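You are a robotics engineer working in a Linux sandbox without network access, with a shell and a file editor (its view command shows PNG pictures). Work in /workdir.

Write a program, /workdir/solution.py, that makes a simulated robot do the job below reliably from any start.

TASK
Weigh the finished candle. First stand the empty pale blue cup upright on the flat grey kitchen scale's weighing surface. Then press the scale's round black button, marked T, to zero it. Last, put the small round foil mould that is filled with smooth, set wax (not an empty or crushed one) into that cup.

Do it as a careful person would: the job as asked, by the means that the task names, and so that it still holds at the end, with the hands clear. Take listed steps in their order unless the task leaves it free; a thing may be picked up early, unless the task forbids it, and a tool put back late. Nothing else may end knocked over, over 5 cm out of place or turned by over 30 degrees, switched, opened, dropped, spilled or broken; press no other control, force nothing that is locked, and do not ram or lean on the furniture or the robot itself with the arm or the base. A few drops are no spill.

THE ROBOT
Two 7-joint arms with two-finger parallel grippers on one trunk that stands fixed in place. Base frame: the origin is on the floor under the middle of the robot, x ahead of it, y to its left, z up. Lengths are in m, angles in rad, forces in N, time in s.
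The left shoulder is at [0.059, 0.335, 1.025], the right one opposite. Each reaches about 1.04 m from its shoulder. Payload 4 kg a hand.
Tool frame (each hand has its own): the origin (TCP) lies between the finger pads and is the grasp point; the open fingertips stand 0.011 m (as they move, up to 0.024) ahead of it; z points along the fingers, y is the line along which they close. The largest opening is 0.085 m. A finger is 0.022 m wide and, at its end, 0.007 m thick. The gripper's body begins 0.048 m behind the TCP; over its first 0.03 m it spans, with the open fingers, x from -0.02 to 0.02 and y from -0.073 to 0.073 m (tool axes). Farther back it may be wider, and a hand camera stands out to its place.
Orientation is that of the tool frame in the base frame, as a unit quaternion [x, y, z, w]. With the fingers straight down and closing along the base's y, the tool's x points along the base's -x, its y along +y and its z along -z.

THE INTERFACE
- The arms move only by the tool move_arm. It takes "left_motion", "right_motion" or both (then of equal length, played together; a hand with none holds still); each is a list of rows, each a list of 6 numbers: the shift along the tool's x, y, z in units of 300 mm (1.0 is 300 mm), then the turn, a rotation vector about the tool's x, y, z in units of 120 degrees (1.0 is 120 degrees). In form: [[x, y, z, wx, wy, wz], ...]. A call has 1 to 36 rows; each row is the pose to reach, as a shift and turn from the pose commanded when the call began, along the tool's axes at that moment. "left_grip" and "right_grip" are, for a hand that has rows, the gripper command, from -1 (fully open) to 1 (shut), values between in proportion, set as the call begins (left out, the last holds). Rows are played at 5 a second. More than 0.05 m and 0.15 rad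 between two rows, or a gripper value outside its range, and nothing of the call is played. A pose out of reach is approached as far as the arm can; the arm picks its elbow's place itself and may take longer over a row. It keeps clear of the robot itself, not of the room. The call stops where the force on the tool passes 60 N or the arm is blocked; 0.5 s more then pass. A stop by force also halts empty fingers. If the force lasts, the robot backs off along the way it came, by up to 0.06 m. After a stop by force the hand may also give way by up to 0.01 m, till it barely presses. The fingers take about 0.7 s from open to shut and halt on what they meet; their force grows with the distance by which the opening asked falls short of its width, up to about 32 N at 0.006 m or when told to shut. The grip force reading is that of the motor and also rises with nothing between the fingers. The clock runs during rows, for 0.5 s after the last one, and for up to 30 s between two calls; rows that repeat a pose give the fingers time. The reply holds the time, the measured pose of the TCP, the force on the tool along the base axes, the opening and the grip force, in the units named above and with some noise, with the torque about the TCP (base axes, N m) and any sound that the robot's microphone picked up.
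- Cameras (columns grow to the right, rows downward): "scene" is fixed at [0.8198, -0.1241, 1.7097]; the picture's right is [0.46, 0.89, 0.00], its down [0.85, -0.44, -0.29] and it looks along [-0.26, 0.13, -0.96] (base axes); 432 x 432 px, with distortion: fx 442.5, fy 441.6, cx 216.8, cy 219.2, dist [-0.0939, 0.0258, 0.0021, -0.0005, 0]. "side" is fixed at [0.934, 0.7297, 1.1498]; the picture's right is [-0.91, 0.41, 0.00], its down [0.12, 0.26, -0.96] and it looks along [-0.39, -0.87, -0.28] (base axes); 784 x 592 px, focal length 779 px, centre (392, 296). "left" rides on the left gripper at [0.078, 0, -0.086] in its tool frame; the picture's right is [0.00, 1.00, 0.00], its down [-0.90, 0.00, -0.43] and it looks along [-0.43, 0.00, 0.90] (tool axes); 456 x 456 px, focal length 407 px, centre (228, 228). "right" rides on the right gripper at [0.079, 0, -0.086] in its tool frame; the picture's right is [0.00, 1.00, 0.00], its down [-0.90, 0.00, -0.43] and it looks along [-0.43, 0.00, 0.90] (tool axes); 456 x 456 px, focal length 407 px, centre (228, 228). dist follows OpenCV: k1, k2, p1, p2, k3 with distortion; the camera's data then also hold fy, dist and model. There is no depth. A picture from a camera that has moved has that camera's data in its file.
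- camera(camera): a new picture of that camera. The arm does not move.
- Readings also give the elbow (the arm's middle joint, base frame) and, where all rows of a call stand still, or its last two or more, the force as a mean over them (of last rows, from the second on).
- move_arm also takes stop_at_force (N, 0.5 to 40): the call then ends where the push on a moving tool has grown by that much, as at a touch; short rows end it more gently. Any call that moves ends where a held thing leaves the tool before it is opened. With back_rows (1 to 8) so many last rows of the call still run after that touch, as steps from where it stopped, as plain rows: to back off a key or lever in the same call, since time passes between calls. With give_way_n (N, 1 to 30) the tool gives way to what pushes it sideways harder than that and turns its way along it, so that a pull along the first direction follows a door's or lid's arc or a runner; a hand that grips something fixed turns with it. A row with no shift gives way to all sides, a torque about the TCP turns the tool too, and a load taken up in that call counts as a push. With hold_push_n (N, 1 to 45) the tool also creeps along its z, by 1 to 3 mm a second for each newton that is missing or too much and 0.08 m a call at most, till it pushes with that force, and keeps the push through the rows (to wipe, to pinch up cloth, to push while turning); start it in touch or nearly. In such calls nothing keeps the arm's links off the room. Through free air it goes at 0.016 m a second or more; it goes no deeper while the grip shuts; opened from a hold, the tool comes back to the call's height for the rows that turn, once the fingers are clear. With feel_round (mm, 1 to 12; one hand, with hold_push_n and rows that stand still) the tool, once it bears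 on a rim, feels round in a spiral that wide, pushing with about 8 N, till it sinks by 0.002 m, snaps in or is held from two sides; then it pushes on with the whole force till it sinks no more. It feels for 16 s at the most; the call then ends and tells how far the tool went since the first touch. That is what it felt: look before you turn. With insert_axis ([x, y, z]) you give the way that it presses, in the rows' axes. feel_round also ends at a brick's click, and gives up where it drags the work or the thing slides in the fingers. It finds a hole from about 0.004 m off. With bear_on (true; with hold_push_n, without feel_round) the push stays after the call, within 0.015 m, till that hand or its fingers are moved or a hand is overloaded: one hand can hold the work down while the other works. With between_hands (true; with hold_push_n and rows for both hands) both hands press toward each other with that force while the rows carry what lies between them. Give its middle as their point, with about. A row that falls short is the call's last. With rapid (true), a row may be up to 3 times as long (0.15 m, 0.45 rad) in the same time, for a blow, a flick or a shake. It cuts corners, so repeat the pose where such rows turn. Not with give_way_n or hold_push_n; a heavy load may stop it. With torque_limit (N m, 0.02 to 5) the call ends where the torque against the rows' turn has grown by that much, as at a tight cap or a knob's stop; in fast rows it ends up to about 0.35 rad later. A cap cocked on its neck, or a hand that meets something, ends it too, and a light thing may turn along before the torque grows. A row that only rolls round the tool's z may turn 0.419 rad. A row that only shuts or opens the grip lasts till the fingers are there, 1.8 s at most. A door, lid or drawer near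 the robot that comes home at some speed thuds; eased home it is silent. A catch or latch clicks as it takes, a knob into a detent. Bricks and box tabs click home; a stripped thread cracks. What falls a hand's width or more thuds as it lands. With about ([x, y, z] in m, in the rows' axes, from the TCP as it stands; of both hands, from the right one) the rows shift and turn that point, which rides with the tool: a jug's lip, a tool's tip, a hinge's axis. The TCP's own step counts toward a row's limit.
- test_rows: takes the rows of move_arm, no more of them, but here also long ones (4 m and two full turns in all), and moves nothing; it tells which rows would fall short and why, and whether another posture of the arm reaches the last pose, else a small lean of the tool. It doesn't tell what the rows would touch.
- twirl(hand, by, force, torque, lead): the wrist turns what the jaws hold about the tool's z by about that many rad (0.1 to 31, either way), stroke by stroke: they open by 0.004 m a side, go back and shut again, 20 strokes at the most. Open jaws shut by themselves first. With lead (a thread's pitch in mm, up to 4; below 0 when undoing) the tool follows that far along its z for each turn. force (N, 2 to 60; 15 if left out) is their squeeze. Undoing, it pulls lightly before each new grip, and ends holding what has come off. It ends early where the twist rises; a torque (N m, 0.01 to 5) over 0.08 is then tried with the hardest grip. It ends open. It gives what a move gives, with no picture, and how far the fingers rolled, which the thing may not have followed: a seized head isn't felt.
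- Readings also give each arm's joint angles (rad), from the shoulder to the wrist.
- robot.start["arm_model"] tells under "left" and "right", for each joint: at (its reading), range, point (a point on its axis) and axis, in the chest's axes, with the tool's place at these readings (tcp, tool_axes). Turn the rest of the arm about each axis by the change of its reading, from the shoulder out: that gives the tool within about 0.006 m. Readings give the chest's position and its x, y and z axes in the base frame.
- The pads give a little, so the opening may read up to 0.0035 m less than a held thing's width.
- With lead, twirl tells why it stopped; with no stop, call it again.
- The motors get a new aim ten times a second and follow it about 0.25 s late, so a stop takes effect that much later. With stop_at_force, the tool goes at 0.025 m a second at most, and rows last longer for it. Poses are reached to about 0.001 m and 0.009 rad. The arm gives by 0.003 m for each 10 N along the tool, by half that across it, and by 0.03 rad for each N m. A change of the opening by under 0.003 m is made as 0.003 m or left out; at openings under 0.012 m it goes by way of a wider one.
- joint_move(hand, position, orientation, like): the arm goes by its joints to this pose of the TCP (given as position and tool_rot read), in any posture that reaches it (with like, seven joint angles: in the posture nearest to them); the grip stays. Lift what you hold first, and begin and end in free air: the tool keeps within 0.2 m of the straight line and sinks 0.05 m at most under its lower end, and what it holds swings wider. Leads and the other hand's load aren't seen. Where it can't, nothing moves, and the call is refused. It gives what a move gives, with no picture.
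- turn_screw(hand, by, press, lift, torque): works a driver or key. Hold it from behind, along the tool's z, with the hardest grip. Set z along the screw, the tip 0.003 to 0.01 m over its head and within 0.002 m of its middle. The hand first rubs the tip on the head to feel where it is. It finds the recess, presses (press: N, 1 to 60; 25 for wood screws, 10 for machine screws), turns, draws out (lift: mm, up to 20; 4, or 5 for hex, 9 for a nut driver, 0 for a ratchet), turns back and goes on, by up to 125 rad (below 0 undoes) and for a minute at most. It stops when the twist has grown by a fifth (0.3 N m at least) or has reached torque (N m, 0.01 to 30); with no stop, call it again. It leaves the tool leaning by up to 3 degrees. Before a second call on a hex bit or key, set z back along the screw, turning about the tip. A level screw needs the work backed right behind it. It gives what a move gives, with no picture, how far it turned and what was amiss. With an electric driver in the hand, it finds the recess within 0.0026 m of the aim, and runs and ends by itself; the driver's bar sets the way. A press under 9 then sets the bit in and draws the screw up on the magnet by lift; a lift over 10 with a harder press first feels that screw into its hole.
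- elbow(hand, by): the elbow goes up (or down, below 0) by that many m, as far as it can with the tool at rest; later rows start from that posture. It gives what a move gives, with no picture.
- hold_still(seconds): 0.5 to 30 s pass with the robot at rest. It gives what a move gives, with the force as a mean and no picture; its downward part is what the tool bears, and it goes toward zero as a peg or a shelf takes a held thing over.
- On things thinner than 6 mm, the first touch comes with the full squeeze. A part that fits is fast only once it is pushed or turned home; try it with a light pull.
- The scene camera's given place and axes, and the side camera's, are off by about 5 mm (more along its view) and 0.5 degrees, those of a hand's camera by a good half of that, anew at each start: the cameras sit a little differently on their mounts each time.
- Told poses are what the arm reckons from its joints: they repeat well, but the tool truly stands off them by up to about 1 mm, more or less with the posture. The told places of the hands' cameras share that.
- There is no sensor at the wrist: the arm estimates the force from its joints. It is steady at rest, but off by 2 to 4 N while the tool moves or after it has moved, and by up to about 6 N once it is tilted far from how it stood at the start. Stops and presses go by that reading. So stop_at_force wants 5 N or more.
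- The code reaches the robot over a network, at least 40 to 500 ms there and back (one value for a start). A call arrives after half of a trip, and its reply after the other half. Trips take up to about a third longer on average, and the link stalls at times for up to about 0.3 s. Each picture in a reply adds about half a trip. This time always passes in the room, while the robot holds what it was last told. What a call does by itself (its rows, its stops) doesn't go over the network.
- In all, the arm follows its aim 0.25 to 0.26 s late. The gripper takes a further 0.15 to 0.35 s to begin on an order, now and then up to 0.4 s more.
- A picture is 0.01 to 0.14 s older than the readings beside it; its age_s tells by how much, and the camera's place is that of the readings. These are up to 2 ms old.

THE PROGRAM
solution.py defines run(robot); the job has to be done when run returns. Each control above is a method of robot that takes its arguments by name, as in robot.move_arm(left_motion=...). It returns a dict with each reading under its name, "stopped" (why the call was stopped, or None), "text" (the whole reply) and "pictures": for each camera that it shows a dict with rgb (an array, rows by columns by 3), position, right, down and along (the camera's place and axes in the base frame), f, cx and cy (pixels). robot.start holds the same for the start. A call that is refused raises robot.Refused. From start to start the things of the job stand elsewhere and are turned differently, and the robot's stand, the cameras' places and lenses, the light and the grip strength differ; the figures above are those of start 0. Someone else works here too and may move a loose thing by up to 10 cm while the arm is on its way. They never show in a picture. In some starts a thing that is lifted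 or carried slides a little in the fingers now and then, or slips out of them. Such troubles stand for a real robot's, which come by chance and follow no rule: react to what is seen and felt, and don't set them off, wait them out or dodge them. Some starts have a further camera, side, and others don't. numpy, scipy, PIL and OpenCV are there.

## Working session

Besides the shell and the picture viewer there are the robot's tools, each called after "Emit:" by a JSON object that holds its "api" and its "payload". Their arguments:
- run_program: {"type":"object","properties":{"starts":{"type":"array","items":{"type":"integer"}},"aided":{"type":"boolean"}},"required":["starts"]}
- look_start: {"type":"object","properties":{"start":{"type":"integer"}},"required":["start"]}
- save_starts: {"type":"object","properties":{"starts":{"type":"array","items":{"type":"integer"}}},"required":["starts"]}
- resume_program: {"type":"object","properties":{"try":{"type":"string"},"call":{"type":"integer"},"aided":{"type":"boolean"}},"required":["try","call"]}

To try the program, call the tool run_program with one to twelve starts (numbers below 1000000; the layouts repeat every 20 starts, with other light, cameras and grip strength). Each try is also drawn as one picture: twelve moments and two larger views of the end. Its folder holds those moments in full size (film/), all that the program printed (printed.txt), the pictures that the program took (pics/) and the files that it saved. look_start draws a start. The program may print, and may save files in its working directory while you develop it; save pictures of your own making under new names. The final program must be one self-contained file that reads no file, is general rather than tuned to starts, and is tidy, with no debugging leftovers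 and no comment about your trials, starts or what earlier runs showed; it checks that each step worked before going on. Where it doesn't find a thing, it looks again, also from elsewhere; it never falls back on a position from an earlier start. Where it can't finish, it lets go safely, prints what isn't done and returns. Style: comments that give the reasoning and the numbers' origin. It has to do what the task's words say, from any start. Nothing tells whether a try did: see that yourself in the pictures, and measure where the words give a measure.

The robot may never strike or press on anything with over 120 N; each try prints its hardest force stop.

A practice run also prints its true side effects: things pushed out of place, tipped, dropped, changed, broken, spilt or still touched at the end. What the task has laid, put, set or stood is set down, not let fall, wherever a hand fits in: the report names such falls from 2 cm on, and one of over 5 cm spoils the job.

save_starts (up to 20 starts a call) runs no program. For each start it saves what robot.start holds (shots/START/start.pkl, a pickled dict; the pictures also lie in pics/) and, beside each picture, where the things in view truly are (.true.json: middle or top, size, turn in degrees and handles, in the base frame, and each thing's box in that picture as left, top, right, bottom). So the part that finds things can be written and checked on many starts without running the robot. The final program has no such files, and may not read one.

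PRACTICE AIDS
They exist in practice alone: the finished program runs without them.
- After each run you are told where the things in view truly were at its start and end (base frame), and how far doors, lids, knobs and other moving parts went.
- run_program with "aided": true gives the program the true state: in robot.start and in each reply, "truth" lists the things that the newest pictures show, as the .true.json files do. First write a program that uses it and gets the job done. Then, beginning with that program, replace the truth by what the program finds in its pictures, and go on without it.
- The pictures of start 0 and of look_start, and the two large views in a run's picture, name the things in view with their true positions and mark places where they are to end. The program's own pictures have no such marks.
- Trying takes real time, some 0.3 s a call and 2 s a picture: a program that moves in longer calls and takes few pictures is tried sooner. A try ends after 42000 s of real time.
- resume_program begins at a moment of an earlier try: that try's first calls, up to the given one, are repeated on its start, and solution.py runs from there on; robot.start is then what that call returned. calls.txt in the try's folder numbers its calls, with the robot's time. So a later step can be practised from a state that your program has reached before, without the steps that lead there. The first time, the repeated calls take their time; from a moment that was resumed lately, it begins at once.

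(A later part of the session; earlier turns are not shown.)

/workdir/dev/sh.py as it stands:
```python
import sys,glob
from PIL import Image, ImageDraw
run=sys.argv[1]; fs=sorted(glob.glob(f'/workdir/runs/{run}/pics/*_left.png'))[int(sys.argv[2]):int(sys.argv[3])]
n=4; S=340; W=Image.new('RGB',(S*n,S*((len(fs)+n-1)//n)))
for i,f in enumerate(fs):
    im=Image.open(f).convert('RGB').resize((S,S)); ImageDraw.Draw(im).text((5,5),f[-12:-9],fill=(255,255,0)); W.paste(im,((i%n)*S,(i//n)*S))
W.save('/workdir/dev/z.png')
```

Emit:
{"api": "run_program", "payload": {"starts": [3010,3011,3012,3013,3014,3015,3016,3017,3018,3019], "aided": false}}

```text
start 3010: the program ran to its end; ended at 135 s after 69 calls; force stops 0; side effects: none; picture: runs/046_start3010/film.png
truly, at the start (base frame, m): weighing cup middle [0.749, 0.111, 0.794], turned 178.0 degrees; kitchen scale pan top [0.718, -0.1, 0.782], turned -90.0 degrees; kitchen scale tare button middle [0.614, -0.155, 0.783], slid to -0.0 (shut 0.0, open 0.002); wax-filled foil mould middle [0.53, 0.093, 0.771], turned 168.0 degrees; foil mould middle [0.614, 0.345, 0.767], turned 58.0 degrees; foil mould middle [0.691, 0.355, 0.767], turned -81.0 degrees; foil mould middle [0.689, 0.397, 0.767], turned -119.0 degrees; foil mould middle [0.727, 0.414, 0.767], turned 138.0 degrees; foil mould middle [0.672, 0.505, 0.767], turned -69.0 degrees; sponge middle [0.6, -0.33, 0.78]; foil mould middle [0.716, 0.491, 0.767], turned 56.0 degrees; tabbed wick middle [0.8, 0.38, 0.765], turned 155.0 degrees; tabbed wick middle [0.814, 0.378, 0.767], turned -8.0 degrees; foil mould middle [0.704, 0.531, 0.767], turned -87.0 degrees; tabbed wick middle [0.807, 0.389, 0.765], turned 41.0 degrees; tabbed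 wick middle [0.801, 0.418, 0.774], turned -3.0 degrees
truly, at the end (base frame, m): weighing cup middle [0.718, -0.1, 0.812], turned 162.0 degrees; kitchen scale pan top [0.718, -0.1, 0.782], turned -90.0 degrees; kitchen scale tare button middle [0.614, -0.155, 0.783], slid to -0.0 (shut 0.0, open 0.002); wax-filled foil mould middle [0.72, -0.103, 0.793], turned 158.0 degrees; sponge middle [0.6, -0.33, 0.78]; foil mould middle [0.614, 0.345, 0.767], turned 58.0 degrees; cooling tray middle [0.62, -0.57, 0.772], turned -94.0 degrees
truly, parts that move: kitchen scale tare button slides from 0 (shut) to 2 (open) mm: -0 at the start, -0 to 2 on the way, -0 at the end; upper organiser drawer slides from 0 (shut) to 85 (open) mm: 0 at the start, 0 to 0 on the way, 0 at the end; lower organiser drawer slides from 0 (shut) to 85 (open) mm: 0 at the start, 0 to 0 on the way, 0 at the end
Looking again: the cup has been moved.
Done.

start 3011: the program ran to its end; ended at 173 s after 85 calls; force stops 0; side effects: none; picture: runs/046_start3011/film.png
truly, at the start (base frame, m): weighing cup middle [0.711, 0.262, 0.794], turned -92.0 degrees; kitchen scale pan top [0.718, -0.05, 0.782], turned -90.0 degrees; kitchen scale tare button middle [0.614, -0.105, 0.783], slid to -0.0 (shut 0.0, open 0.002); wax-filled foil mould middle [0.712, 0.114, 0.771], turned 130.0 degrees; foil mould middle [0.614, 0.395, 0.767], turned 58.0 degrees; foil mould middle [0.691, 0.405, 0.767], turned -81.0 degrees; foil mould middle [0.689, 0.447, 0.767], turned -119.0 degrees
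truly, at the end (base frame, m): weighing cup middle [0.719, -0.05, 0.812], turned -112.0 degrees; kitchen scale pan top [0.718, -0.05, 0.782], turned -90.0 degrees; kitchen scale tare button middle [0.614, -0.105, 0.783], slid to -0.0 (shut 0.0, open 0.002); wax-filled foil mould middle [0.721, -0.051, 0.793], turned 124.0 degrees; steel spoon middle [0.529, 0.627, 0.769], turned -89.0 degrees; foil mould middle [0.614, 0.395, 0.767], turned 58.0 degrees; cooling tray middle [0.62, -0.52, 0.772], turned -94.0 degrees; sponge middle [0.6, -0.28, 0.78]
truly, parts that move: kitchen scale tare button slides from 0 (shut) to 2 (open) mm: -0 at the start, -0 to 2 on the way, -0 at the end; upper organiser drawer slides from 0 (shut) to 85 (open) mm: 0 at the start, 0 to 0 on the way, 0 at the end; lower organiser drawer slides from 0 (shut) to 85 (open) mm: 0 at the start, 0 to 0 on the way, 0 at the end
Looking again: the cup has been moved.
Looking again: the move was stopped: stopped in row 8 (left hand): the held thing left the tool; the commanded pose is now the measured one.
Done.

start 3012: the program ran to its end; ended at 485 s after 316 calls; force stops 0; side effects: filled mould is still touched; weigh cup is still touched; picture: runs/046_start3012/film.png
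truly, at the start (base frame, m): weighing cup middle [0.595, 0.244, 0.794], turned 63.0 degrees; kitchen scale pan top [0.768, -0.05, 0.782], turned -90.0 degrees; kitchen scale tare button middle [0.664, -0.105, 0.783], slid to -0.0 (shut 0.0, open 0.002); wax-filled foil mould middle [0.573, 0.006, 0.771], turned 173.0 degrees; sponge middle [0.65, -0.28, 0.78]
truly, at the end (base frame, m): weighing cup middle [0.342, 0.455, 1.08], turned 75.0 degrees; kitchen scale pan top [0.768, -0.05, 0.782], turned -90.0 degrees; kitchen scale tare button middle [0.664, -0.105, 0.783], slid to -0.0 (shut 0.0, open 0.002); wax-filled foil mould middle [0.346, 0.455, 1.087], turned -151.0 degrees
truly, parts that move: kitchen scale tare button slides from 0 (shut) to 2 (open) mm: -0 at the start, -0 to 2 on the way, -0 at the end; upper organiser drawer slides from 0 (shut) to 85 (open) mm: 0 at the start, 0 to 0 on the way, 0 at the end; lower organiser drawer slides from 0 (shut) to 85 (open) mm: 0 at the start, 0 to 0 on the way, 0 at the end
Looking again: the fingers can't open in the cup.
Looking again: the scale isn't to be seen.
Looking again: the scale isn't to be seen.
Looking again: the scale isn't to be seen.
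Looking again: the scale isn't to be seen.
Looking again: the scale isn't to be seen.
Looking again: the scale isn't to be seen.
Looking again: the scale isn't to be seen.
Looking again: the scale isn't to be seen.
Looking again: the scale isn't to be seen.
Looking again: the scale isn't to be seen.
Looking again: the scale isn't to be seen.
Not done: putting the mould into the cup.

start 3013: the program ran to its end; ended at 128 s after 64 calls; force stops 0; side effects: none; picture: runs/046_start3013/film.png
truly, at the start (base frame, m): weighing cup middle [0.691, 0.214, 0.794], turned -127.0 degrees; kitchen scale pan top [0.718, -0.05, 0.782], turned -90.0 degrees; kitchen scale tare button middle [0.614, -0.105, 0.783], slid to -0.0 (shut 0.0, open 0.002); wax-filled foil mould middle [0.542, 0.196, 0.771], turned 74.0 degrees; sponge middle [0.6, -0.28, 0.78]; kitchen scale middle [0.7, -0.05, 0.773], turned -90.0 degrees; plastic wax scraper middle [0.685, -0.361, 0.771], turned 80.0 degrees; foil mould middle [0.614, 0.395, 0.767], turned 58.0 degrees
truly, at the end (base frame, m): weighing cup middle [0.719, -0.052, 0.812], turned -145.0 degrees; kitchen scale pan top [0.718, -0.05, 0.782], turned -90.0 degrees; kitchen scale tare button middle [0.614, -0.105, 0.783], slid to -0.0 (shut 0.0, open 0.002); wax-filled foil mould middle [0.72, -0.053, 0.793], turned 61.0 degrees; steel spoon middle [0.529, 0.627, 0.769], turned -89.0 degrees; foil mould middle [0.614, 0.395, 0.767], turned 58.0 degrees; cooling tray middle [0.62, -0.52, 0.772], turned -94.0 degrees; sponge middle [0.6, -0.28, 0.78]
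truly, parts that move: kitchen scale tare button slides from 0 (shut) to 2 (open) mm: -0 at the start, -0 to 2 on the way, -0 at the end; upper organiser drawer slides from 0 (shut) to 85 (open) mm: 0 at the start, 0 to 0 on the way, 0 at the end; lower organiser drawer slides from 0 (shut) to 85 (open) mm: 0 at the start, 0 to 0 on the way, 0 at the end
Done.

start 3014: the program ran to its end; ended at 160 s after 76 calls; force stops 0; side effects: none; picture: runs/046_start3014/film.png
truly, at the start (base frame, m): weighing cup middle [0.82, 0.239, 0.794], turned 176.0 degrees; kitchen scale pan top [0.768, -0.05, 0.782], turned -90.0 degrees; kitchen scale tare button middle [0.664, -0.105, 0.783], slid to -0.0 (shut 0.0, open 0.002); wax-filled foil mould middle [0.601, 0.101, 0.771], turned -50.0 degrees; sponge middle [0.65, -0.28, 0.78]; kitchen scale middle [0.75, -0.05, 0.773], turned -90.0 degrees
truly, at the end (base frame, m): weighing cup middle [0.768, -0.053, 0.812], turned 143.0 degrees; kitchen scale pan top [0.768, -0.05, 0.782], turned -90.0 degrees; kitchen scale tare button middle [0.664, -0.105, 0.783], slid to -0.0 (shut 0.0, open 0.002); wax-filled foil mould middle [0.771, -0.055, 0.793], turned -56.0 degrees
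truly, parts that move: kitchen scale tare button slides from 0 (shut) to 2 (open) mm: -0 at the start, -0 to 2 on the way, -0 at the end; upper organiser drawer slides from 0 (shut) to 85 (open) mm: 0 at the start, 0 to 0 on the way, 0 at the end; lower organiser drawer slides from 0 (shut) to 85 (open) mm: 0 at the start, 0 to 0 on the way, 0 at the end
Looking again: the move was stopped: stopped in row 4 (left hand): the held thing left the tool; the commanded pose is now the measured one.
Done.

start 3015: the program ran to its end; ended at 120 s after 63 calls; force stops 0; side effects: none; picture: runs/046_start3015/film.png
truly, at the start (base frame, m): weighing cup middle [0.746, 0.211, 0.794], turned -119.0 degrees; kitchen scale pan top [0.718, -0.1, 0.782], turned -90.0 degrees; kitchen scale tare button middle [0.614, -0.155, 0.783], slid to -0.0 (shut 0.0, open 0.002); wax-filled foil mould middle [0.804, 0.09, 0.771], turned -39.0 degrees; sponge middle [0.6, -0.33, 0.78]; hot plate knob middle [0.511, 0.705, 0.792], turned to 0.0 degrees (shut 0.0, open 240.0); kitchen scale middle [0.7, -0.1, 0.773], turned -90.0 degrees; steel spoon middle [0.529, 0.577, 0.769], turned -89.0 degrees; wax pan middle [0.581, 0.792, 0.858], turned 104.0 degrees
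truly, at the end (base frame, m): weighing cup middle [0.719, -0.1, 0.812], turned -141.0 degrees; kitchen scale pan top [0.718, -0.1, 0.782], turned -90.0 degrees; kitchen scale tare button middle [0.614, -0.155, 0.783], slid to -0.0 (shut 0.0, open 0.002); wax-filled foil mould middle [0.72, -0.102, 0.793], turned -57.0 degrees; steel spoon middle [0.529, 0.577, 0.769], turned -89.0 degrees; sponge middle [0.6, -0.33, 0.78]; hot plate knob middle [0.511, 0.705, 0.792], turned to 0.0 degrees (shut 0.0, open 240.0); foil mould middle [0.614, 0.345, 0.767], turned 58.0 degrees; cooling tray middle [0.62, -0.57, 0.772], turned -94.0 degrees
truly, parts that move: kitchen scale tare button slides from 0 (shut) to 2 (open) mm: -0 at the start, -0 to 2 on the way, -0 at the end; hot plate knob turns from 0 (shut) to 240 (open) degrees: 0 at the start, 0 to 0 on the way, 0 at the end; upper organiser drawer slides from 0 (shut) to 85 (open) mm: 0 at the start, 0 to 0 on the way, 0 at the end; lower organiser drawer slides from 0 (shut) to 85 (open) mm: 0 at the start, 0 to 0 on the way, 0 at the end
Done.

start 3016: the program ran to its end; ended at 137 s after 62 calls; force stops 0; side effects: none; picture: runs/046_start3016/film.png
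truly, at the start (base frame, m): weighing cup middle [0.598, 0.232, 0.794], turned -51.0 degrees; kitchen scale pan top [0.768, -0.05, 0.782], turned -90.0 degrees; kitchen scale tare button middle [0.664, -0.105, 0.783], slid to -0.0 (shut 0.0, open 0.002); wax-filled foil mould middle [0.761, 0.286, 0.771], turned -129.0 degrees; foil mould middle [0.664, 0.395, 0.767], turned 58.0 degrees; foil mould middle [0.741, 0.405, 0.767], turned -81.0 degrees; sponge middle [0.65, -0.28, 0.78]; foil mould middle [0.739, 0.447, 0.767], turned -119.0 degrees
truly, at the end (base frame, m): weighing cup middle [0.768, -0.051, 0.812], turned -69.0 degrees; kitchen scale pan top [0.768, -0.05, 0.782], turned -90.0 degrees; kitchen scale tare button middle [0.664, -0.105, 0.783], slid to -0.0 (shut 0.0, open 0.002); wax-filled foil mould middle [0.769, -0.049, 0.793], turned -148.0 degrees
truly, parts that move: kitchen scale tare button slides from 0 (shut) to 2 (open) mm: -0 at the start, -0 to 2 on the way, -0 at the end; upper organiser drawer slides from 0 (shut) to 85 (open) mm: 0 at the start, 0 to 0 on the way, 0 at the end; lower organiser drawer slides from 0 (shut) to 85 (open) mm: 0 at the start, 0 to 0 on the way, 0 at the end
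Done.

start 3017: the program ran to its end; ended at 125 s after 62 calls; force stops 0; side effects: none; picture: runs/046_start3017/film.png
truly, at the start (base frame, m): weighing cup middle [0.557, 0.33, 0.794], turned -148.0 degrees; kitchen scale pan top [0.718, 0.0, 0.782], turned -90.0 degrees; kitchen scale tare button middle [0.614, -0.055, 0.783], slid to -0.0 (shut 0.0, open 0.002); wax-filled foil mould middle [0.652, 0.281, 0.771], turned 146.0 degrees; sponge middle [0.6, -0.23, 0.78]; kitchen scale middle [0.7, 0.0, 0.773], turned -90.0 degrees; foil mould middle [0.614, 0.445, 0.767], turned 58.0 degrees; plastic wax scraper middle [0.685, -0.311, 0.771], turned 80.0 degrees
truly, at the end (base frame, m): weighing cup middle [0.718, 0.001, 0.812], turned -170.0 degrees; kitchen scale pan top [0.718, 0.0, 0.782], turned -90.0 degrees; kitchen scale tare button middle [0.614, -0.055, 0.783], slid to -0.0 (shut 0.0, open 0.002); wax-filled foil mould middle [0.721, 0.0, 0.793], turned 126.0 degrees; foil mould middle [0.614, 0.445, 0.767], turned 58.0 degrees; cooling tray middle [0.62, -0.47, 0.772], turned -94.0 degrees
truly, parts that move: kitchen scale tare button slides from 0 (shut) to 2 (open) mm: -0 at the start, -0 to 2 on the way, -0 at the end; upper organiser drawer slides from 0 (shut) to 85 (open) mm: 0 at the start, 0 to 0 on the way, 0 at the end; lower organiser drawer slides from 0 (shut) to 85 (open) mm: 0 at the start, 0 to 0 on the way, 0 at the end
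Done.

start 3018: the program ran to its end; ended at 151 s after 70 calls; force stops 0; side effects: none; picture: runs/046_start3018/film.png
truly, at the start (base frame, m): weighing cup middle [0.798, 0.06, 0.794], turned -106.0 degrees; kitchen scale pan top [0.718, -0.1, 0.782], turned -90.0 degrees; kitchen scale tare button middle [0.614, -0.155, 0.783], slid to -0.0 (shut 0.0, open 0.002); wax-filled foil mould middle [0.656, 0.195, 0.771], turned -109.0 degrees; sponge middle [0.6, -0.33, 0.78]; foil mould middle [0.614, 0.345, 0.767], turned 58.0 degrees; kitchen scale middle [0.7, -0.1, 0.773], turned -90.0 degrees
truly, at the end (base frame, m): weighing cup middle [0.717, -0.101, 0.812], turned -124.0 degrees; kitchen scale pan top [0.718, -0.1, 0.782], turned -90.0 degrees; kitchen scale tare button middle [0.614, -0.155, 0.783], slid to -0.0 (shut 0.0, open 0.002); wax-filled foil mould middle [0.72, -0.104, 0.793], turned -136.0 degrees; sponge middle [0.6, -0.33, 0.78]; foil mould middle [0.614, 0.345, 0.767], turned 58.0 degrees; cooling tray middle [0.62, -0.57, 0.772], turned -94.0 degrees
truly, parts that move: kitchen scale tare button slides from 0 (shut) to 2 (open) mm: -0 at the start, -0 to 2 on the way, -0 at the end; upper organiser drawer slides from 0 (shut) to 85 (open) mm: 0 at the start, 0 to 0 on the way, 0 at the end; lower organiser drawer slides from 0 (shut) to 85 (open) mm: 0 at the start, 0 to 0 on the way, 0 at the end
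Looking again: the cup has been moved.
Done.

start 3019: the program ran to its end; ended at 124 s after 64 calls; force stops 0; side effects: none; picture: runs/046_start3019/film.png
truly, at the start (base frame, m): weighing cup middle [0.703, 0.215, 0.794], turned 124.0 degrees; kitchen scale pan top [0.768, -0.05, 0.782], turned -90.0 degrees; kitchen scale tare button middle [0.664, -0.105, 0.783], slid to -0.0 (shut 0.0, open 0.002); wax-filled foil mould middle [0.658, 0.307, 0.771], turned -172.0 degrees; sponge middle [0.65, -0.28, 0.78]; kitchen scale middle [0.75, -0.05, 0.773], turned -90.0 degrees
truly, at the end (base frame, m): weighing cup middle [0.767, -0.051, 0.812], turned 106.0 degrees; kitchen scale pan top [0.768, -0.05, 0.782], turned -90.0 degrees; kitchen scale tare button middle [0.664, -0.105, 0.783], slid to -0.0 (shut 0.0, open 0.002); wax-filled foil mould middle [0.769, -0.053, 0.793], turned 158.0 degrees
truly, parts that move: kitchen scale tare button slides from 0 (shut) to 2 (open) mm: -0 at the start, -0 to 2 on the way, -0 at the end; upper organiser drawer slides from 0 (shut) to 85 (open) mm: 0 at the start, 0 to 0 on the way, 0 at the end; lower organiser drawer slides from 0 (shut) to 85 (open) mm: 0 at the start, 0 to 0 on the way, 0 at the end
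Done.
```

```bash
cd /workdir; cmp solution.py dev/clean_d.py && echo same; head -90 runs/046_start3012/calls.txt | awk '{printf "%s:%s%s ", $1,$2,substr($4,1,1)}'; echo; python dev/sh.py 046_start3012 9 21
```

```text
same
1:4.7m 2:12.8j 3:17.9m 4:26.0j 5:26.0c 6:31.8m 7:31.8c 8:35.3m 9:35.4c 10:37.9m 11:37.9c 12:39.6m 13:39.7c 14:42.2m 15:42.3c 16:44.8m 17:46.3m 18:47.5m 19:49.7m 20:54.8m 21:54.9c 22:57.4m 23:59.0m 24:61.5m 25:63.7m 26:63.8c 27:65.9m 28:65.9c 29:67.6m 30:67.7c 31:71.7m 32:72.4m 33:73.2m 34:74.7m 35:75.5m 36:76.3m 37:78.1m 38:80.3m 39:83.4m 40:83.5c 41:85.9m 42:86.0c 43:88.3m 44:88.4c 45:90.2m 46:90.3c 47:92.4m 48:92.4c 49:94.3m 50:96.5m 51:98.5m 52:100.4m 53:103.0m 54:103.1c 55:106.3m 56:107.5m 57:108.7m 58:111.0m 59:112.6m 60:114.0m 61:114.8m 62:120.7m 63:122.3m 64:123.1m 65:129.1m 66:131.2m 67:131.9m 68:134.1m 69:137.3m 70:142.6m 71:148.6m 72:151.4m 73:154.7m 74:154.7c 75:157.0m 76:157.1c 77:158.7m 78:158.8c 79:160.5m 80:160.6c 81:163.4m 82:163.5c 83:166.2m 84:166.2c 85:169.4m 86:169.5c 87:172.6m 88:172.7c 89:175.1m 90:175.2c 
```

View /workdir/dev/z.png

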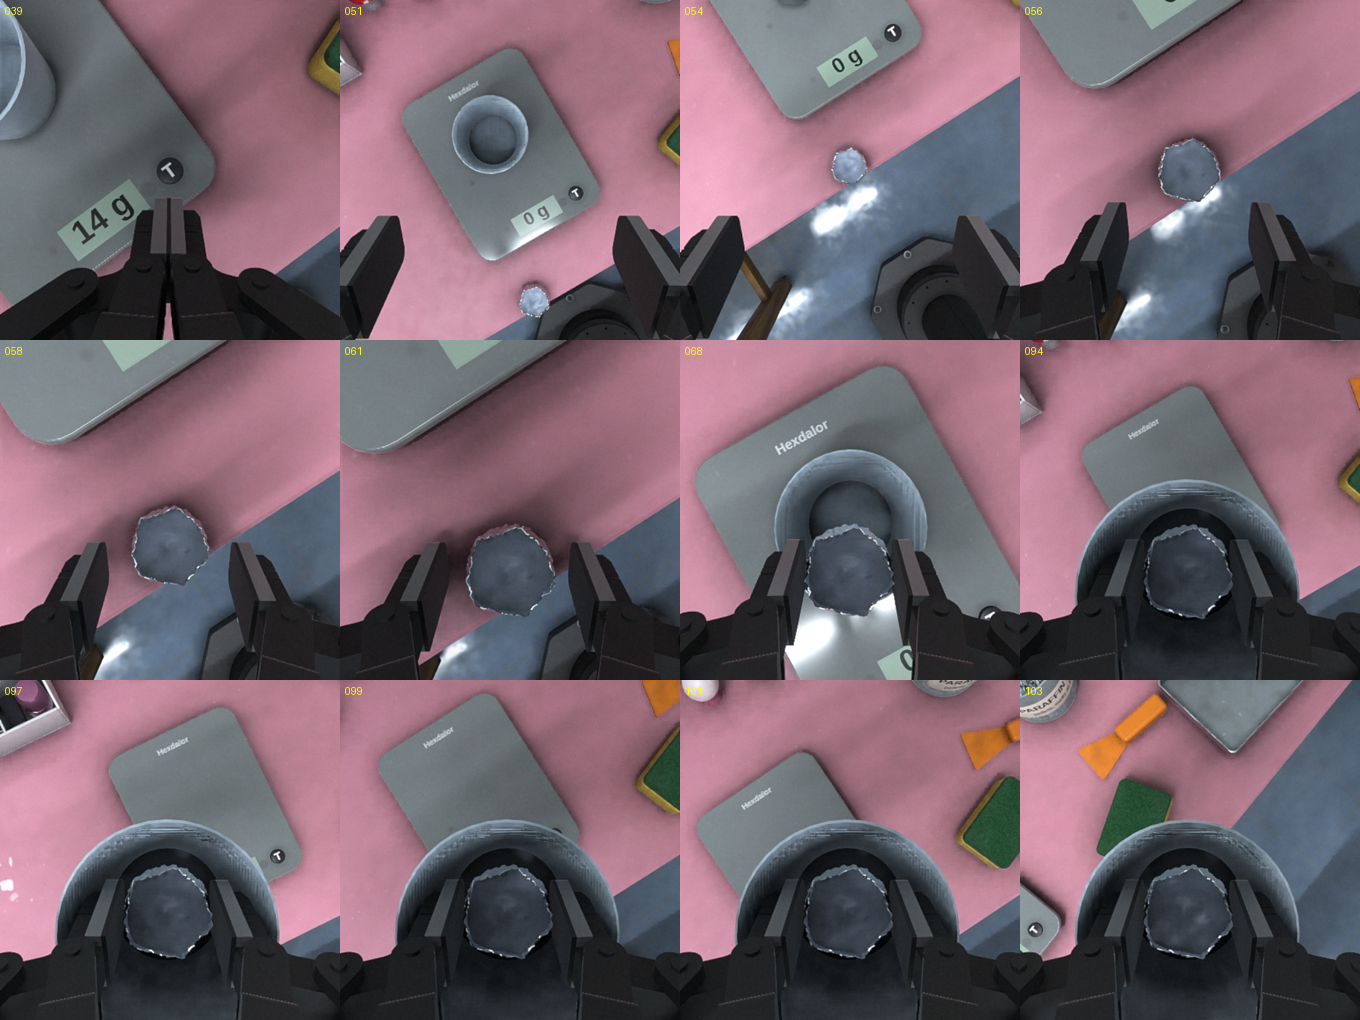

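```bash
cd /workdir && cat src/p4_job.py
```

```text
# ======================================================================
# The job
# ======================================================================

# `see` finds a circle of this radius that lies `top` above the thing's foot.
# `clear` back from the grasp, the fingertips are just above the thing.
# `narrow` is the opening in which they come down round it, `hold` the one asked
# for to hold it: just under its width, as both things are flimsy.
Thing = namedtuple("Thing", "name see radius top clear narrow hold")
CUP = Thing("cup", see_cup, CUP_R, CUP_H, 0.033, FULL_OPENING, 0.073)
MOULD = Thing("wax-filled mould", see_mould, WAX_R, WAX_H, 0.021, 0.052, 0.036)
TUMBLED = MOULD._replace(see=see_mould_anyhow, top=0.01)  # either way up, its outline is about that high
Grasp = namedtuple("Grasp", "thing position rotation")

TOUCH = 8.0           # the force reading wanders by up to 4 N while the arm moves
CARRY_GAP = 0.016     # a carried thing passes this far above the scale or the cup's rim
SAFE_HEIGHT = 0.13    # with the TCP this far above the table, all passes over the cup on the scale
# The leaning fingertips' low corner then stays 2 mm off the table, and the
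# mould sits near that corner, where the pads cover most of its height.
MOULD_TIP_H, MOULD_BEHIND = 0.0065, 0.005
HOLDER_DEPTH = 0.014  # any deeper, and the cup's taper leaves the fingers no room to open
MOST_SETBACKS = 12


class Job:
    def __init__(self, robot):
        self.robot = robot
        self.hands = [Hand(robot, side) for side in ("left", "right")]
        self.hand = None
        self.grasp = None  # what the hand holds, and where it took it
        self.scale = None
        self.table, self.table_measured = BENCH_HEIGHT, False
        self.last_seen = {}
        self.mould = MOULD  # TUMBLED once a finger has been near it: it may then lie any way up
        self.cup = None  # the middle of its rim, while it stands on the weighing surface
        self.tared = self.filled = False

    # ---- Finding things ----

    def scene(self):
        return View(self.robot.camera(camera="scene")["pictures"]["scene"])

    def support(self, place):
        """The height of what a thing at this place stands on."""
        return self.table + SCALE_H * (self.scale.outside(place) < 0)

    def resting(self, place, height):
        """The point this far above the table or the scale at this place."""
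        return at_level(place, self.support(place) + height)

    def marked(self, view):
        """Mark in a view what is known: the scale, its lettering and the cup on it."""
        view.paint(view.ground, self.scale.corners(0, SCALE_HALF), 1)
        for at, half in ((DISPLAY_AT, DISPLAY_HALF), (BUTTON_AT, BUTTON_R), (BRAND_AT, BRAND_HALF)):
            view.paint(view.lettering, self.scale.corners(at, half), 1)
        if self.cup is not None:
            view.hide(np.vstack([circle(self.cup - depth * UP, CUP_R - CUP_TAPER * depth) for depth in (0, CUP_H)]))
        return view

    def scene_hints(self, view, thing):
        centre = at_level(self.scale.centre, self.table + thing.top)
        discs = find_discs(self.marked(view), pale_blue(view), centre, 0.5, thing.radius, 0.45)
        return [place for _, place in discs if view.stands_free(place, thing.radius)]

    def begin(self):
        """Clear the fixed camera's view, and take the hand on the side where the things stand."""
        for hand in self.hands:
            hand.park()
        ahead = np.array([0.65, 0.0, BENCH_HEIGHT + SCALE_H])  # the middle of what the arms reach
        view = self.scene()
        self.scale = spot_scale(view, ahead, 0.7) or Scale(ahead, 0.0)
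        self.last_seen = {thing.name: place for thing in (CUP, MOULD)
                          for place in self.scene_hints(view, thing)[:1]}
        if sum(place[1] - self.scale.centre[1] for place in self.last_seen.values()) < 0:
            self.hands.reverse()
        self.hand = self.hands[0]

    def sweep(self, height):
        """Places that tile the reachable table for the hand camera."""
        for x, ys in ((0.58, (-0.3, -0.1, 0.1, 0.3)), (0.76, (0.3, 0.1, -0.1, -0.3))):
            for y in ys:
                place = np.array([x, y, height])
                if level_distance(place, self.hand.shoulder) < 0.92:
                    yield place

    def views_of_scale(self):
        """Views from above in which the scale is measured anew; glare moves with the camera."""
        offsets = np.array([[-0.02, 0, 0], [-0.02, 0.06, 0], [-0.07, 0, 0], [-0.02, -0.06, 0]])
        for place in [*(self.scale.centre + offsets), *self.sweep(self.scale.centre[2])]:
            view = self.hand.look_from_above(place, 0.37)
            scale = see_scale(view, place)
            if scale is not None:
                if not self.table_measured:
                    self.table = scale.centre[2] - SCALE_H
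                self.scale = scale
                yield view

    def inspect(self):
        """Note what stands on the scale; tells whether its display reads zero, None if unreadable."""
        seen = False
        for view in self.views_of_scale():
            seen = True
            rim = see_cup(view, self.scale.point(PAN_AT) + CUP_H * UP, 0.10)
            if rim is None or np.abs(self.scale.local(rim) - PAN_AT).max() > PAN_HALF - CUP_R:
                self.cup, self.tared, self.filled = None, False, False
                return None
            self.cup = self.last_seen[CUP.name] = rim
            self.filled = cup_holds_mould(view, rim)
            zero = reads_zero(view, self.scale)
            if zero is not None or self.tared:
                return zero
        if not seen:
            raise Upset("the scale isn't to be seen")
        return None

    def spot(self, thing, view, near, half):
        """The thing's place in this view, whether it stands on the table or on the scale."""
        place = thing.see(self.marked(view), self.resting(near, thing.top), half)
        if place is not None and self.support(place) != self.support(near):
            place = thing.see(view, view.at_height(place, self.support(place) + thing.top), 0.01)
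        return place

    def hints(self, thing):
        """Where to look for it: where it last was, what the fixed camera offers, everywhere."""
        last = self.last_seen.get(thing.name)
        if last is not None:
            yield last
        self.hand.park()
        yield from self.scene_hints(self.scene(), thing)[:3]
        places = list(self.sweep(self.table + thing.top))
        yield from places if last is None else sorted(places, key=lambda place: level_distance(place, last))

    def find(self, thing):
        for hint in self.hints(thing):
            if level_distance(hint, self.hand.shoulder) > 0.98:
                continue
            view = self.hand.look_from_above(hint, 0.32)
            place = self.spot(thing, view, hint, 0.15)
            if place is None or not view.stands_free(place, thing.radius):
                continue
            # Foil farther off than the mould can have rolled is some other mould.
            if thing is not TUMBLED or level_distance(place, self.last_seen[thing.name]) < 0.4:
                self.last_seen[thing.name] = place
                return place
        raise Upset(f"the {thing.name} isn't to be seen")

    # ---- A mould that has tumbled ----

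    def see_that_it_lies(self, place):
        """Look straight down on it: lying, it is round; on its edge, half as wide."""
        view = self.marked(self.hand.look_from_above(place, 0.22))
        patch = see_tumbled(view, self.resting(place, MOULD_R), 0.04)
        if patch and patch[1] < 1.5 * MOULD_R:
            self.topple(view, patch[0], patch[2])
            raise Upset(f"the {MOULD.name} had to be laid flat")

    def topple(self, view, middle, heading):
        """Push it over toward free, level ground, from the wax's side if there is a choice."""
        hand = self.hand
        face = middle - MOULD_H / 2 * unit(heading)
        aslant = hand.look_from_above(middle - 0.09 * unit(heading), 0.24)
        wax_behind = aslant.mean(pale_blue(aslant), face + np.outer(np.linspace(-0.01, 0.01, 9), UP)) > 0.5

        def merit(way):
            bed = circle(middle + (MOULD_R + MOULD_H / 2) * way, MOULD_R)
            free = (self.support(bed) == self.support(middle)) & (level_distance(bed, self.cup) > CUP_R)
            wax_up = (way @ unit(heading) > 0) == wax_behind
            room = level_distance(middle - 0.03 * way, self.cup) > CUP_R + 0.025
            return 2 * room + free.mean() + view.mean(view.ground, bed + 0.01 * way) + 0.1 * wax_up

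        way = max((unit(heading), -unit(heading)), key=merit)
        # Push at three quarters of its height, which is above the scale too, and
        # with the leading corner of the shut fingertips, lest it spin.
        start = self.resting(middle, 1.5 * MOULD_R) - 0.03 * way
        _, rotation = self.choose_grip(MOULD, start + WAX_H * UP)
        tips = box_corners((-PAD_HALF_WIDTH, PAD_HALF_WIDTH), (-0.007, 0.007), (tip_ahead(0.0),)) @ rotation.T
        start -= [*max(tips, key=lambda corner: corner @ way)[:2], tips[:, 2].min()]
        hand.go(start - 0.06 * rotation[:, 2], rotation, opening=0.0)
        hand.go(start, rotation, 0.01, stop_at_force=TOUCH)
        self.last_seen[MOULD.name] = middle + MOULD_R * way
        hand.glide(start + 0.045 * way, rotation, 0.005, stop_at_force=TOUCH)

    # ---- Picking up ----

    def grasp_point(self, thing, place, rotation):
        if thing is CUP:
            # The pads then cover the rim and the top 2 cm of the wall.
            return place + 0.010 * rotation[:, 2]
        tips = place + (MOULD_TIP_H - thing.top) * UP + MOULD_BEHIND * np.cross(UP, rotation[:, 1])
        return tips - tip_ahead(2 * MOULD_R) * rotation[:, 2]

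    def room(self, thing, place, rotation):
        """The least gap between the hand at this grasp and the scale, its button or the cup on it."""
        corners = np.array([*finger_boxes(thing.narrow), *HAND_BOXES])
        between = (corners[:, :, None] + corners[:, None]) / 2  # corners and points midway between them
        points = self.grasp_point(thing, place, rotation) + between.reshape(-1, 3) @ rotation.T
        above_scale = points[:, 2] - self.table - SCALE_H
        gaps = [np.maximum(level_distance(points, self.scale.point(BUTTON_AT)) - BUTTON_R, above_scale)]
        if self.scale.outside(place) > 0:
            gaps.append(np.maximum(self.scale.outside(points), above_scale))
        if thing is not CUP:
            above = points[:, 2] - self.cup[2]
            beside = level_distance(points, self.cup) - CUP_R - CUP_TAPER * np.minimum(above, 0)
            gaps.append(np.maximum(beside, above))
        return np.min(gaps)

    def choose_grip(self, thing, place):
        """Lean and tool axes nearest to straight out from the shoulder that leave the hand room."""
        hand, pan = self.hand, self.scale.point(PAN_AT) + 0.10 * UP
        least_lean = hand.lean_for(hand.heading_to(pan), pan)  # the thing is to stay upright all the way
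        choices = []
        for swing in np.arange(-1.5, 1.51, 0.15):
            heading = hand.heading_to(place) + swing
            lean = max(least_lean, hand.lean_for(heading, place + 0.02 * UP))
            rotation = downward(heading, lean)
            room = self.room(thing, place, rotation)
            merit = min(room, 0.008) - 0.001 * abs(swing) - 0.01 * lean
            if 0 < self.scale.outside(place) < thing.radius:
                # It may be leaning on the scale's edge; along that edge its sides are level.
                merit -= 0.1 * np.ptp(self.scale.outside(place + np.outer((-CUP_R, CUP_R), rotation[:, 1])))
            if lean < MOST_LEAN and room > -0.004:  # the boxes round the hand are that generous
                choices.append((merit, lean, rotation))
        if not choices:
            raise OutOfReach(f"the {hand.side} hand can't get at the {thing.name}")
        return max(choices, key=lambda choice: choice[0])[1:]

    def pick(self, thing):
        """Find and grip it; returns the middle of its foot and the hand's lean."""
        hand, place = self.hand, self.find(thing)
        if thing is TUMBLED:
            self.see_that_it_lies(place)
        lean, rotation = self.choose_grip(thing, place)
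        # Close in by stages, looking at each, since it may be pushed meanwhile.
        for back, step in ((0.06, 0.04), (thing.clear, 0.015)):
            for _ in range(4):
                hand.go(self.grasp_point(thing, place, rotation) - back * rotation[:, 2], rotation,
                        step, thing.narrow)
                seen = self.spot(thing, hand.look(), place, 0.06)
                if seen is None or level_distance(seen, place) > 0.025:
                    raise Upset(f"the {thing.name} has been moved")
                shift, place = level_distance(seen, place), seen
                if shift < 0.002:
                    break
            else:
                raise Upset(f"the {thing.name} doesn't stand still")
        if thing is not CUP:
            self.mould = TUMBLED
        elif not self.table_measured:
            # Its rim, seen from so near, is the best measure of the table's height.
            self.table += place[2] - CUP_H - self.support(place)
            self.table_measured = True
        hand.go(self.grasp_point(thing, place, rotation), rotation, 0.01, within=0.002, stop_at_force=TOUCH)
        # Caught off its middle, it would be squeezed out and tip over. From this near,
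        # much of the cup's rim is hidden, so there only a place that differs counts.
        seen = self.spot(thing, hand.look(), place, 0.02)
        if (thing is not CUP) if seen is None else level_distance(seen, place) > 0.004:
            raise Upset(f"the {thing.name} isn't between the fingers")
        hand.grip(thing.hold)
        if not hand.holds():
            raise Upset(f"the fingers missed the {thing.name}")
        self.grasp = Grasp(thing, hand.position, rotation)
        return self.resting(place, 0.0), lean

    def carry(self, position, rotation=None, step=0.025, **options):
        """Move with a thing in the hand, noting where to look for it if it's lost."""
        thing = self.grasp.thing
        try:
            self.hand.go(position, rotation, step, **options)
        finally:
            self.last_seen[thing.name] = self.resting(self.hand.position, thing.top)
        if not self.hand.holds():
            raise Upset(f"the {thing.name} slipped out")

    # ---- The three steps ----

    def stand_cup(self):
        hand = self.hand
        foot, lean = self.pick(CUP)
        goal = self.resting(self.scale.point(PAN_AT), 0.0)
        foot_in_hand = (foot - hand.position) @ hand.rotation
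        self.carry(hand.position + (goal[2] + CARRY_GAP - foot[2]) * UP, step=0.01, within=0.005)
        rotation = downward(hand.heading_to(goal), lean)
        self.carry(goal + CARRY_GAP * UP - rotation @ foot_in_hand, rotation)
        view = hand.look()
        view.hide(circle(goal + (CARRY_GAP + CUP_H) * UP, CUP_R + 0.003))
        if not scale_is_at(view, self.scale):
            raise Upset("the scale has been moved")
        # Too little force arises to feel the foot land, so go 1.5 mm past that:
        # the tapered cup then merely rides up in the fingers.
        hand.glide(goal - 0.0015 * UP - rotation @ foot_in_hand, rotation, 0.004, stop_at_force=TOUCH)
        hand.grip(FULL_OPENING)
        self.grasp = None
        hand.back_off(0.07, 0.015)

    def press_tare(self):
        hand, button = self.hand, self.resting(self.scale.point(BUTTON_AT), BUTTON_H)
        # The hand goes down close beside the cup, so look at both while still above them.
        view = hand.look_from_above(at_level((button + self.cup) / 2, button[2]), 0.24)
        if see_cup(view, self.cup, 0.02) is None:
            raise Upset("the cup has been moved")
        seen = see_button(view, button)  # glare may hide it; the cup shows that the scale is in place
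        rotation = hand.facing(button + 0.03 * UP)
        # The leaning fingers touch with the near corner of their tips.
        touch = (button if seen is None else seen) - rotation @ [0.002 - PAD_HALF_WIDTH, 0, tip_ahead(0.0)]
        hand.go(touch - 0.07 * rotation[:, 2], rotation, opening=0.0)
        rim = see_cup(hand.look(), at_level(button, self.cup[2]), 0.07)
        if rim is not None and level_distance(rim, self.cup) > 0.01:
            raise Upset("the cup has been moved into the hand's way")
        hand.go(touch + 0.004 * UP, rotation, 0.01, within=0.001, stop_at_force=TOUCH)
        # It clicks halfway down its 2 mm. The arm yields 0.3 mm for each N, so
        # a 1 mm step adds 3 N at most, and 3.5 mm more press it gently home.
        at_rest, clicked = hand.reading("ft_force")[2], False
        for _ in range(24):
            if hand.nudge(-0.001 * UP) or hand.reading("ft_force")[2] - at_rest > 45:
                break
            clicked = "click" in str(hand.reply.get("heard"))
            if clicked:
                hand.nudge(-0.0035 * UP)
                break
        hand.go(hand.position + 0.02 * UP, step=0.01, within=0.03)
        hand.back_off(0.07)
        zero = self.inspect()
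        if self.cup is None:
            raise Upset("the cup has been moved")
        self.tared = clicked if zero is None else zero
        if not self.tared:
            raise Upset("the scale isn't zeroed")

    def put_mould(self):
        hand = self.hand
        foot, lean = self.pick(self.mould)
        low = self.table + SCALE_H + CARRY_GAP + hand.position[2] - foot[2]
        high = low + CUP_H
        self.carry(at_level(hand.position, low), step=0.01, within=0.005)
        # Carry it no higher than need be: the hand's side nears the cup at 0.14 m.
        heading = hand.heading_to(self.cup)
        rotation, ahead = downward(heading, lean), unit(heading)
        distance = level_distance(hand.position, self.cup)
        if distance > 0.15:
            near = self.cup + (hand.position - self.cup) * 0.14 / distance
            self.carry(at_level(near, low), rotation)
            self.carry(at_level(near, high), step=0.02)
        else:
            self.carry(hand.withdrawn(high), step=0.02)

        def deepest():
            # Leaning, the holders come nearest to the rim behind them: hence 3 mm forward.
            holder = self.cup - HOLDER_DEPTH * UP + 0.003 * ahead
            return holder - (tip_ahead(2 * MOULD_R) - FINGER_END) * rotation[:, 2]

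        for _ in range(6):
            # From 2 cm short of the cup's middle, the hand hides least of its rim.
            self.carry(at_level(deepest(), high) - 0.02 * ahead, rotation, within=0.002)
            rim = see_cup(hand.look(), self.cup, 0.02)
            if rim is None:
                raise Upset("the cup has been moved")
            shift, self.cup = level_distance(rim, self.cup), rim
            if shift < 0.002:
                break
        self.carry(deepest() + 0.008 * UP, rotation, 0.01, within=0.0007, stop_at_force=TOUCH)
        hand.glide(deepest(), rotation, 0.004, stop_at_force=TOUCH)
        self.release_in_cup()

    def release_in_cup(self):
        hand = self.hand
        for play in (0.0035, 0.005, 0.007):
            # The pads spring back by 1 mm a side before they let go. Closing again tells
            # whether it has gone, and frees the holders, which might else lift the cup.
            hand.grip(2 * MOULD_R + play)
            hand.grip(MOULD.hold)
            if not hand.holds():
                self.grasp = None
                hand.back_off(0.07, 0.012)
                return
            hand.nudge(-0.004 * hand.rotation[:, 2])
        raise Upset("the fingers can't open in the cup")

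    # ---- The whole ----

    def rise(self):
        hand, height = self.hand, self.table + SAFE_HEIGHT
        if hand.position[2] < height:
            hand.glide(hand.withdrawn(height), hand.rotation, 0.015)

    def let_go(self):
        """Rise clear; a thing still in the hand first goes back to where it was taken from."""
        hand = self.hand
        grasp, self.grasp = self.grasp, None
        if grasp and hand.holds():
            thing, position, rotation = grasp
            if thing is not CUP:  # the cup keeps low; the mould may have the cup in its way
                self.rise()
            hand.glide(at_level(position, hand.position[2]), rotation, 0.025)
            if hand.holds():
                hand.glide(position, rotation, 0.005, stop_at_force=TOUCH)
                hand.grip(thing.narrow)
            self.last_seen[thing.name] = self.resting(hand.position, thing.top)
        self.rise()

    def work(self):
        """Do whichever step is due, as a look at the scale shows, until the mould is in the cup."""
        self.begin()
        shortfalls = 0
        for _ in range(MOST_SETBACKS):
            try:
                self.inspect()
                if self.cup is None:
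                    self.stand_cup()
                    self.inspect()
                    if self.cup is None:
                        raise Upset("the cup doesn't stand on the weighing surface")
                if not self.tared and not self.filled:
                    self.press_tare()
                if not self.filled:
                    self.put_mould()
                    self.inspect()
                if not self.filled:
                    raise Upset(f"the {MOULD.name} isn't in the cup")
                break
            except (Upset, self.robot.Refused) as setback:
                print(f"Looking again: {setback}.")
                self.let_go()
                if isinstance(setback, OutOfReach):
                    # Parking unwinds the arm, so each hand gets two goes before the other has its turn.
                    self.hand.park()
                    shortfalls += 1
                    self.hand = self.hands[shortfalls // 2 % 2]
        self.hand.park()

    def not_done(self):
        steps = ((self.cup is not None, "standing the cup on the scale"), (self.tared, "zeroing the scale"),
                 (self.filled, "putting the mould into the cup"))
        return [step for done, step in steps if not done]


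def run(robot):
    job = Job(robot)
    try:
        job.work()
    except (Upset, robot.Refused) as setback:
        print(f"Stopping: {setback}.")
    print("Not done: " + "; ".join(job.not_done()) + "." if job.not_done() else "Done.")
```

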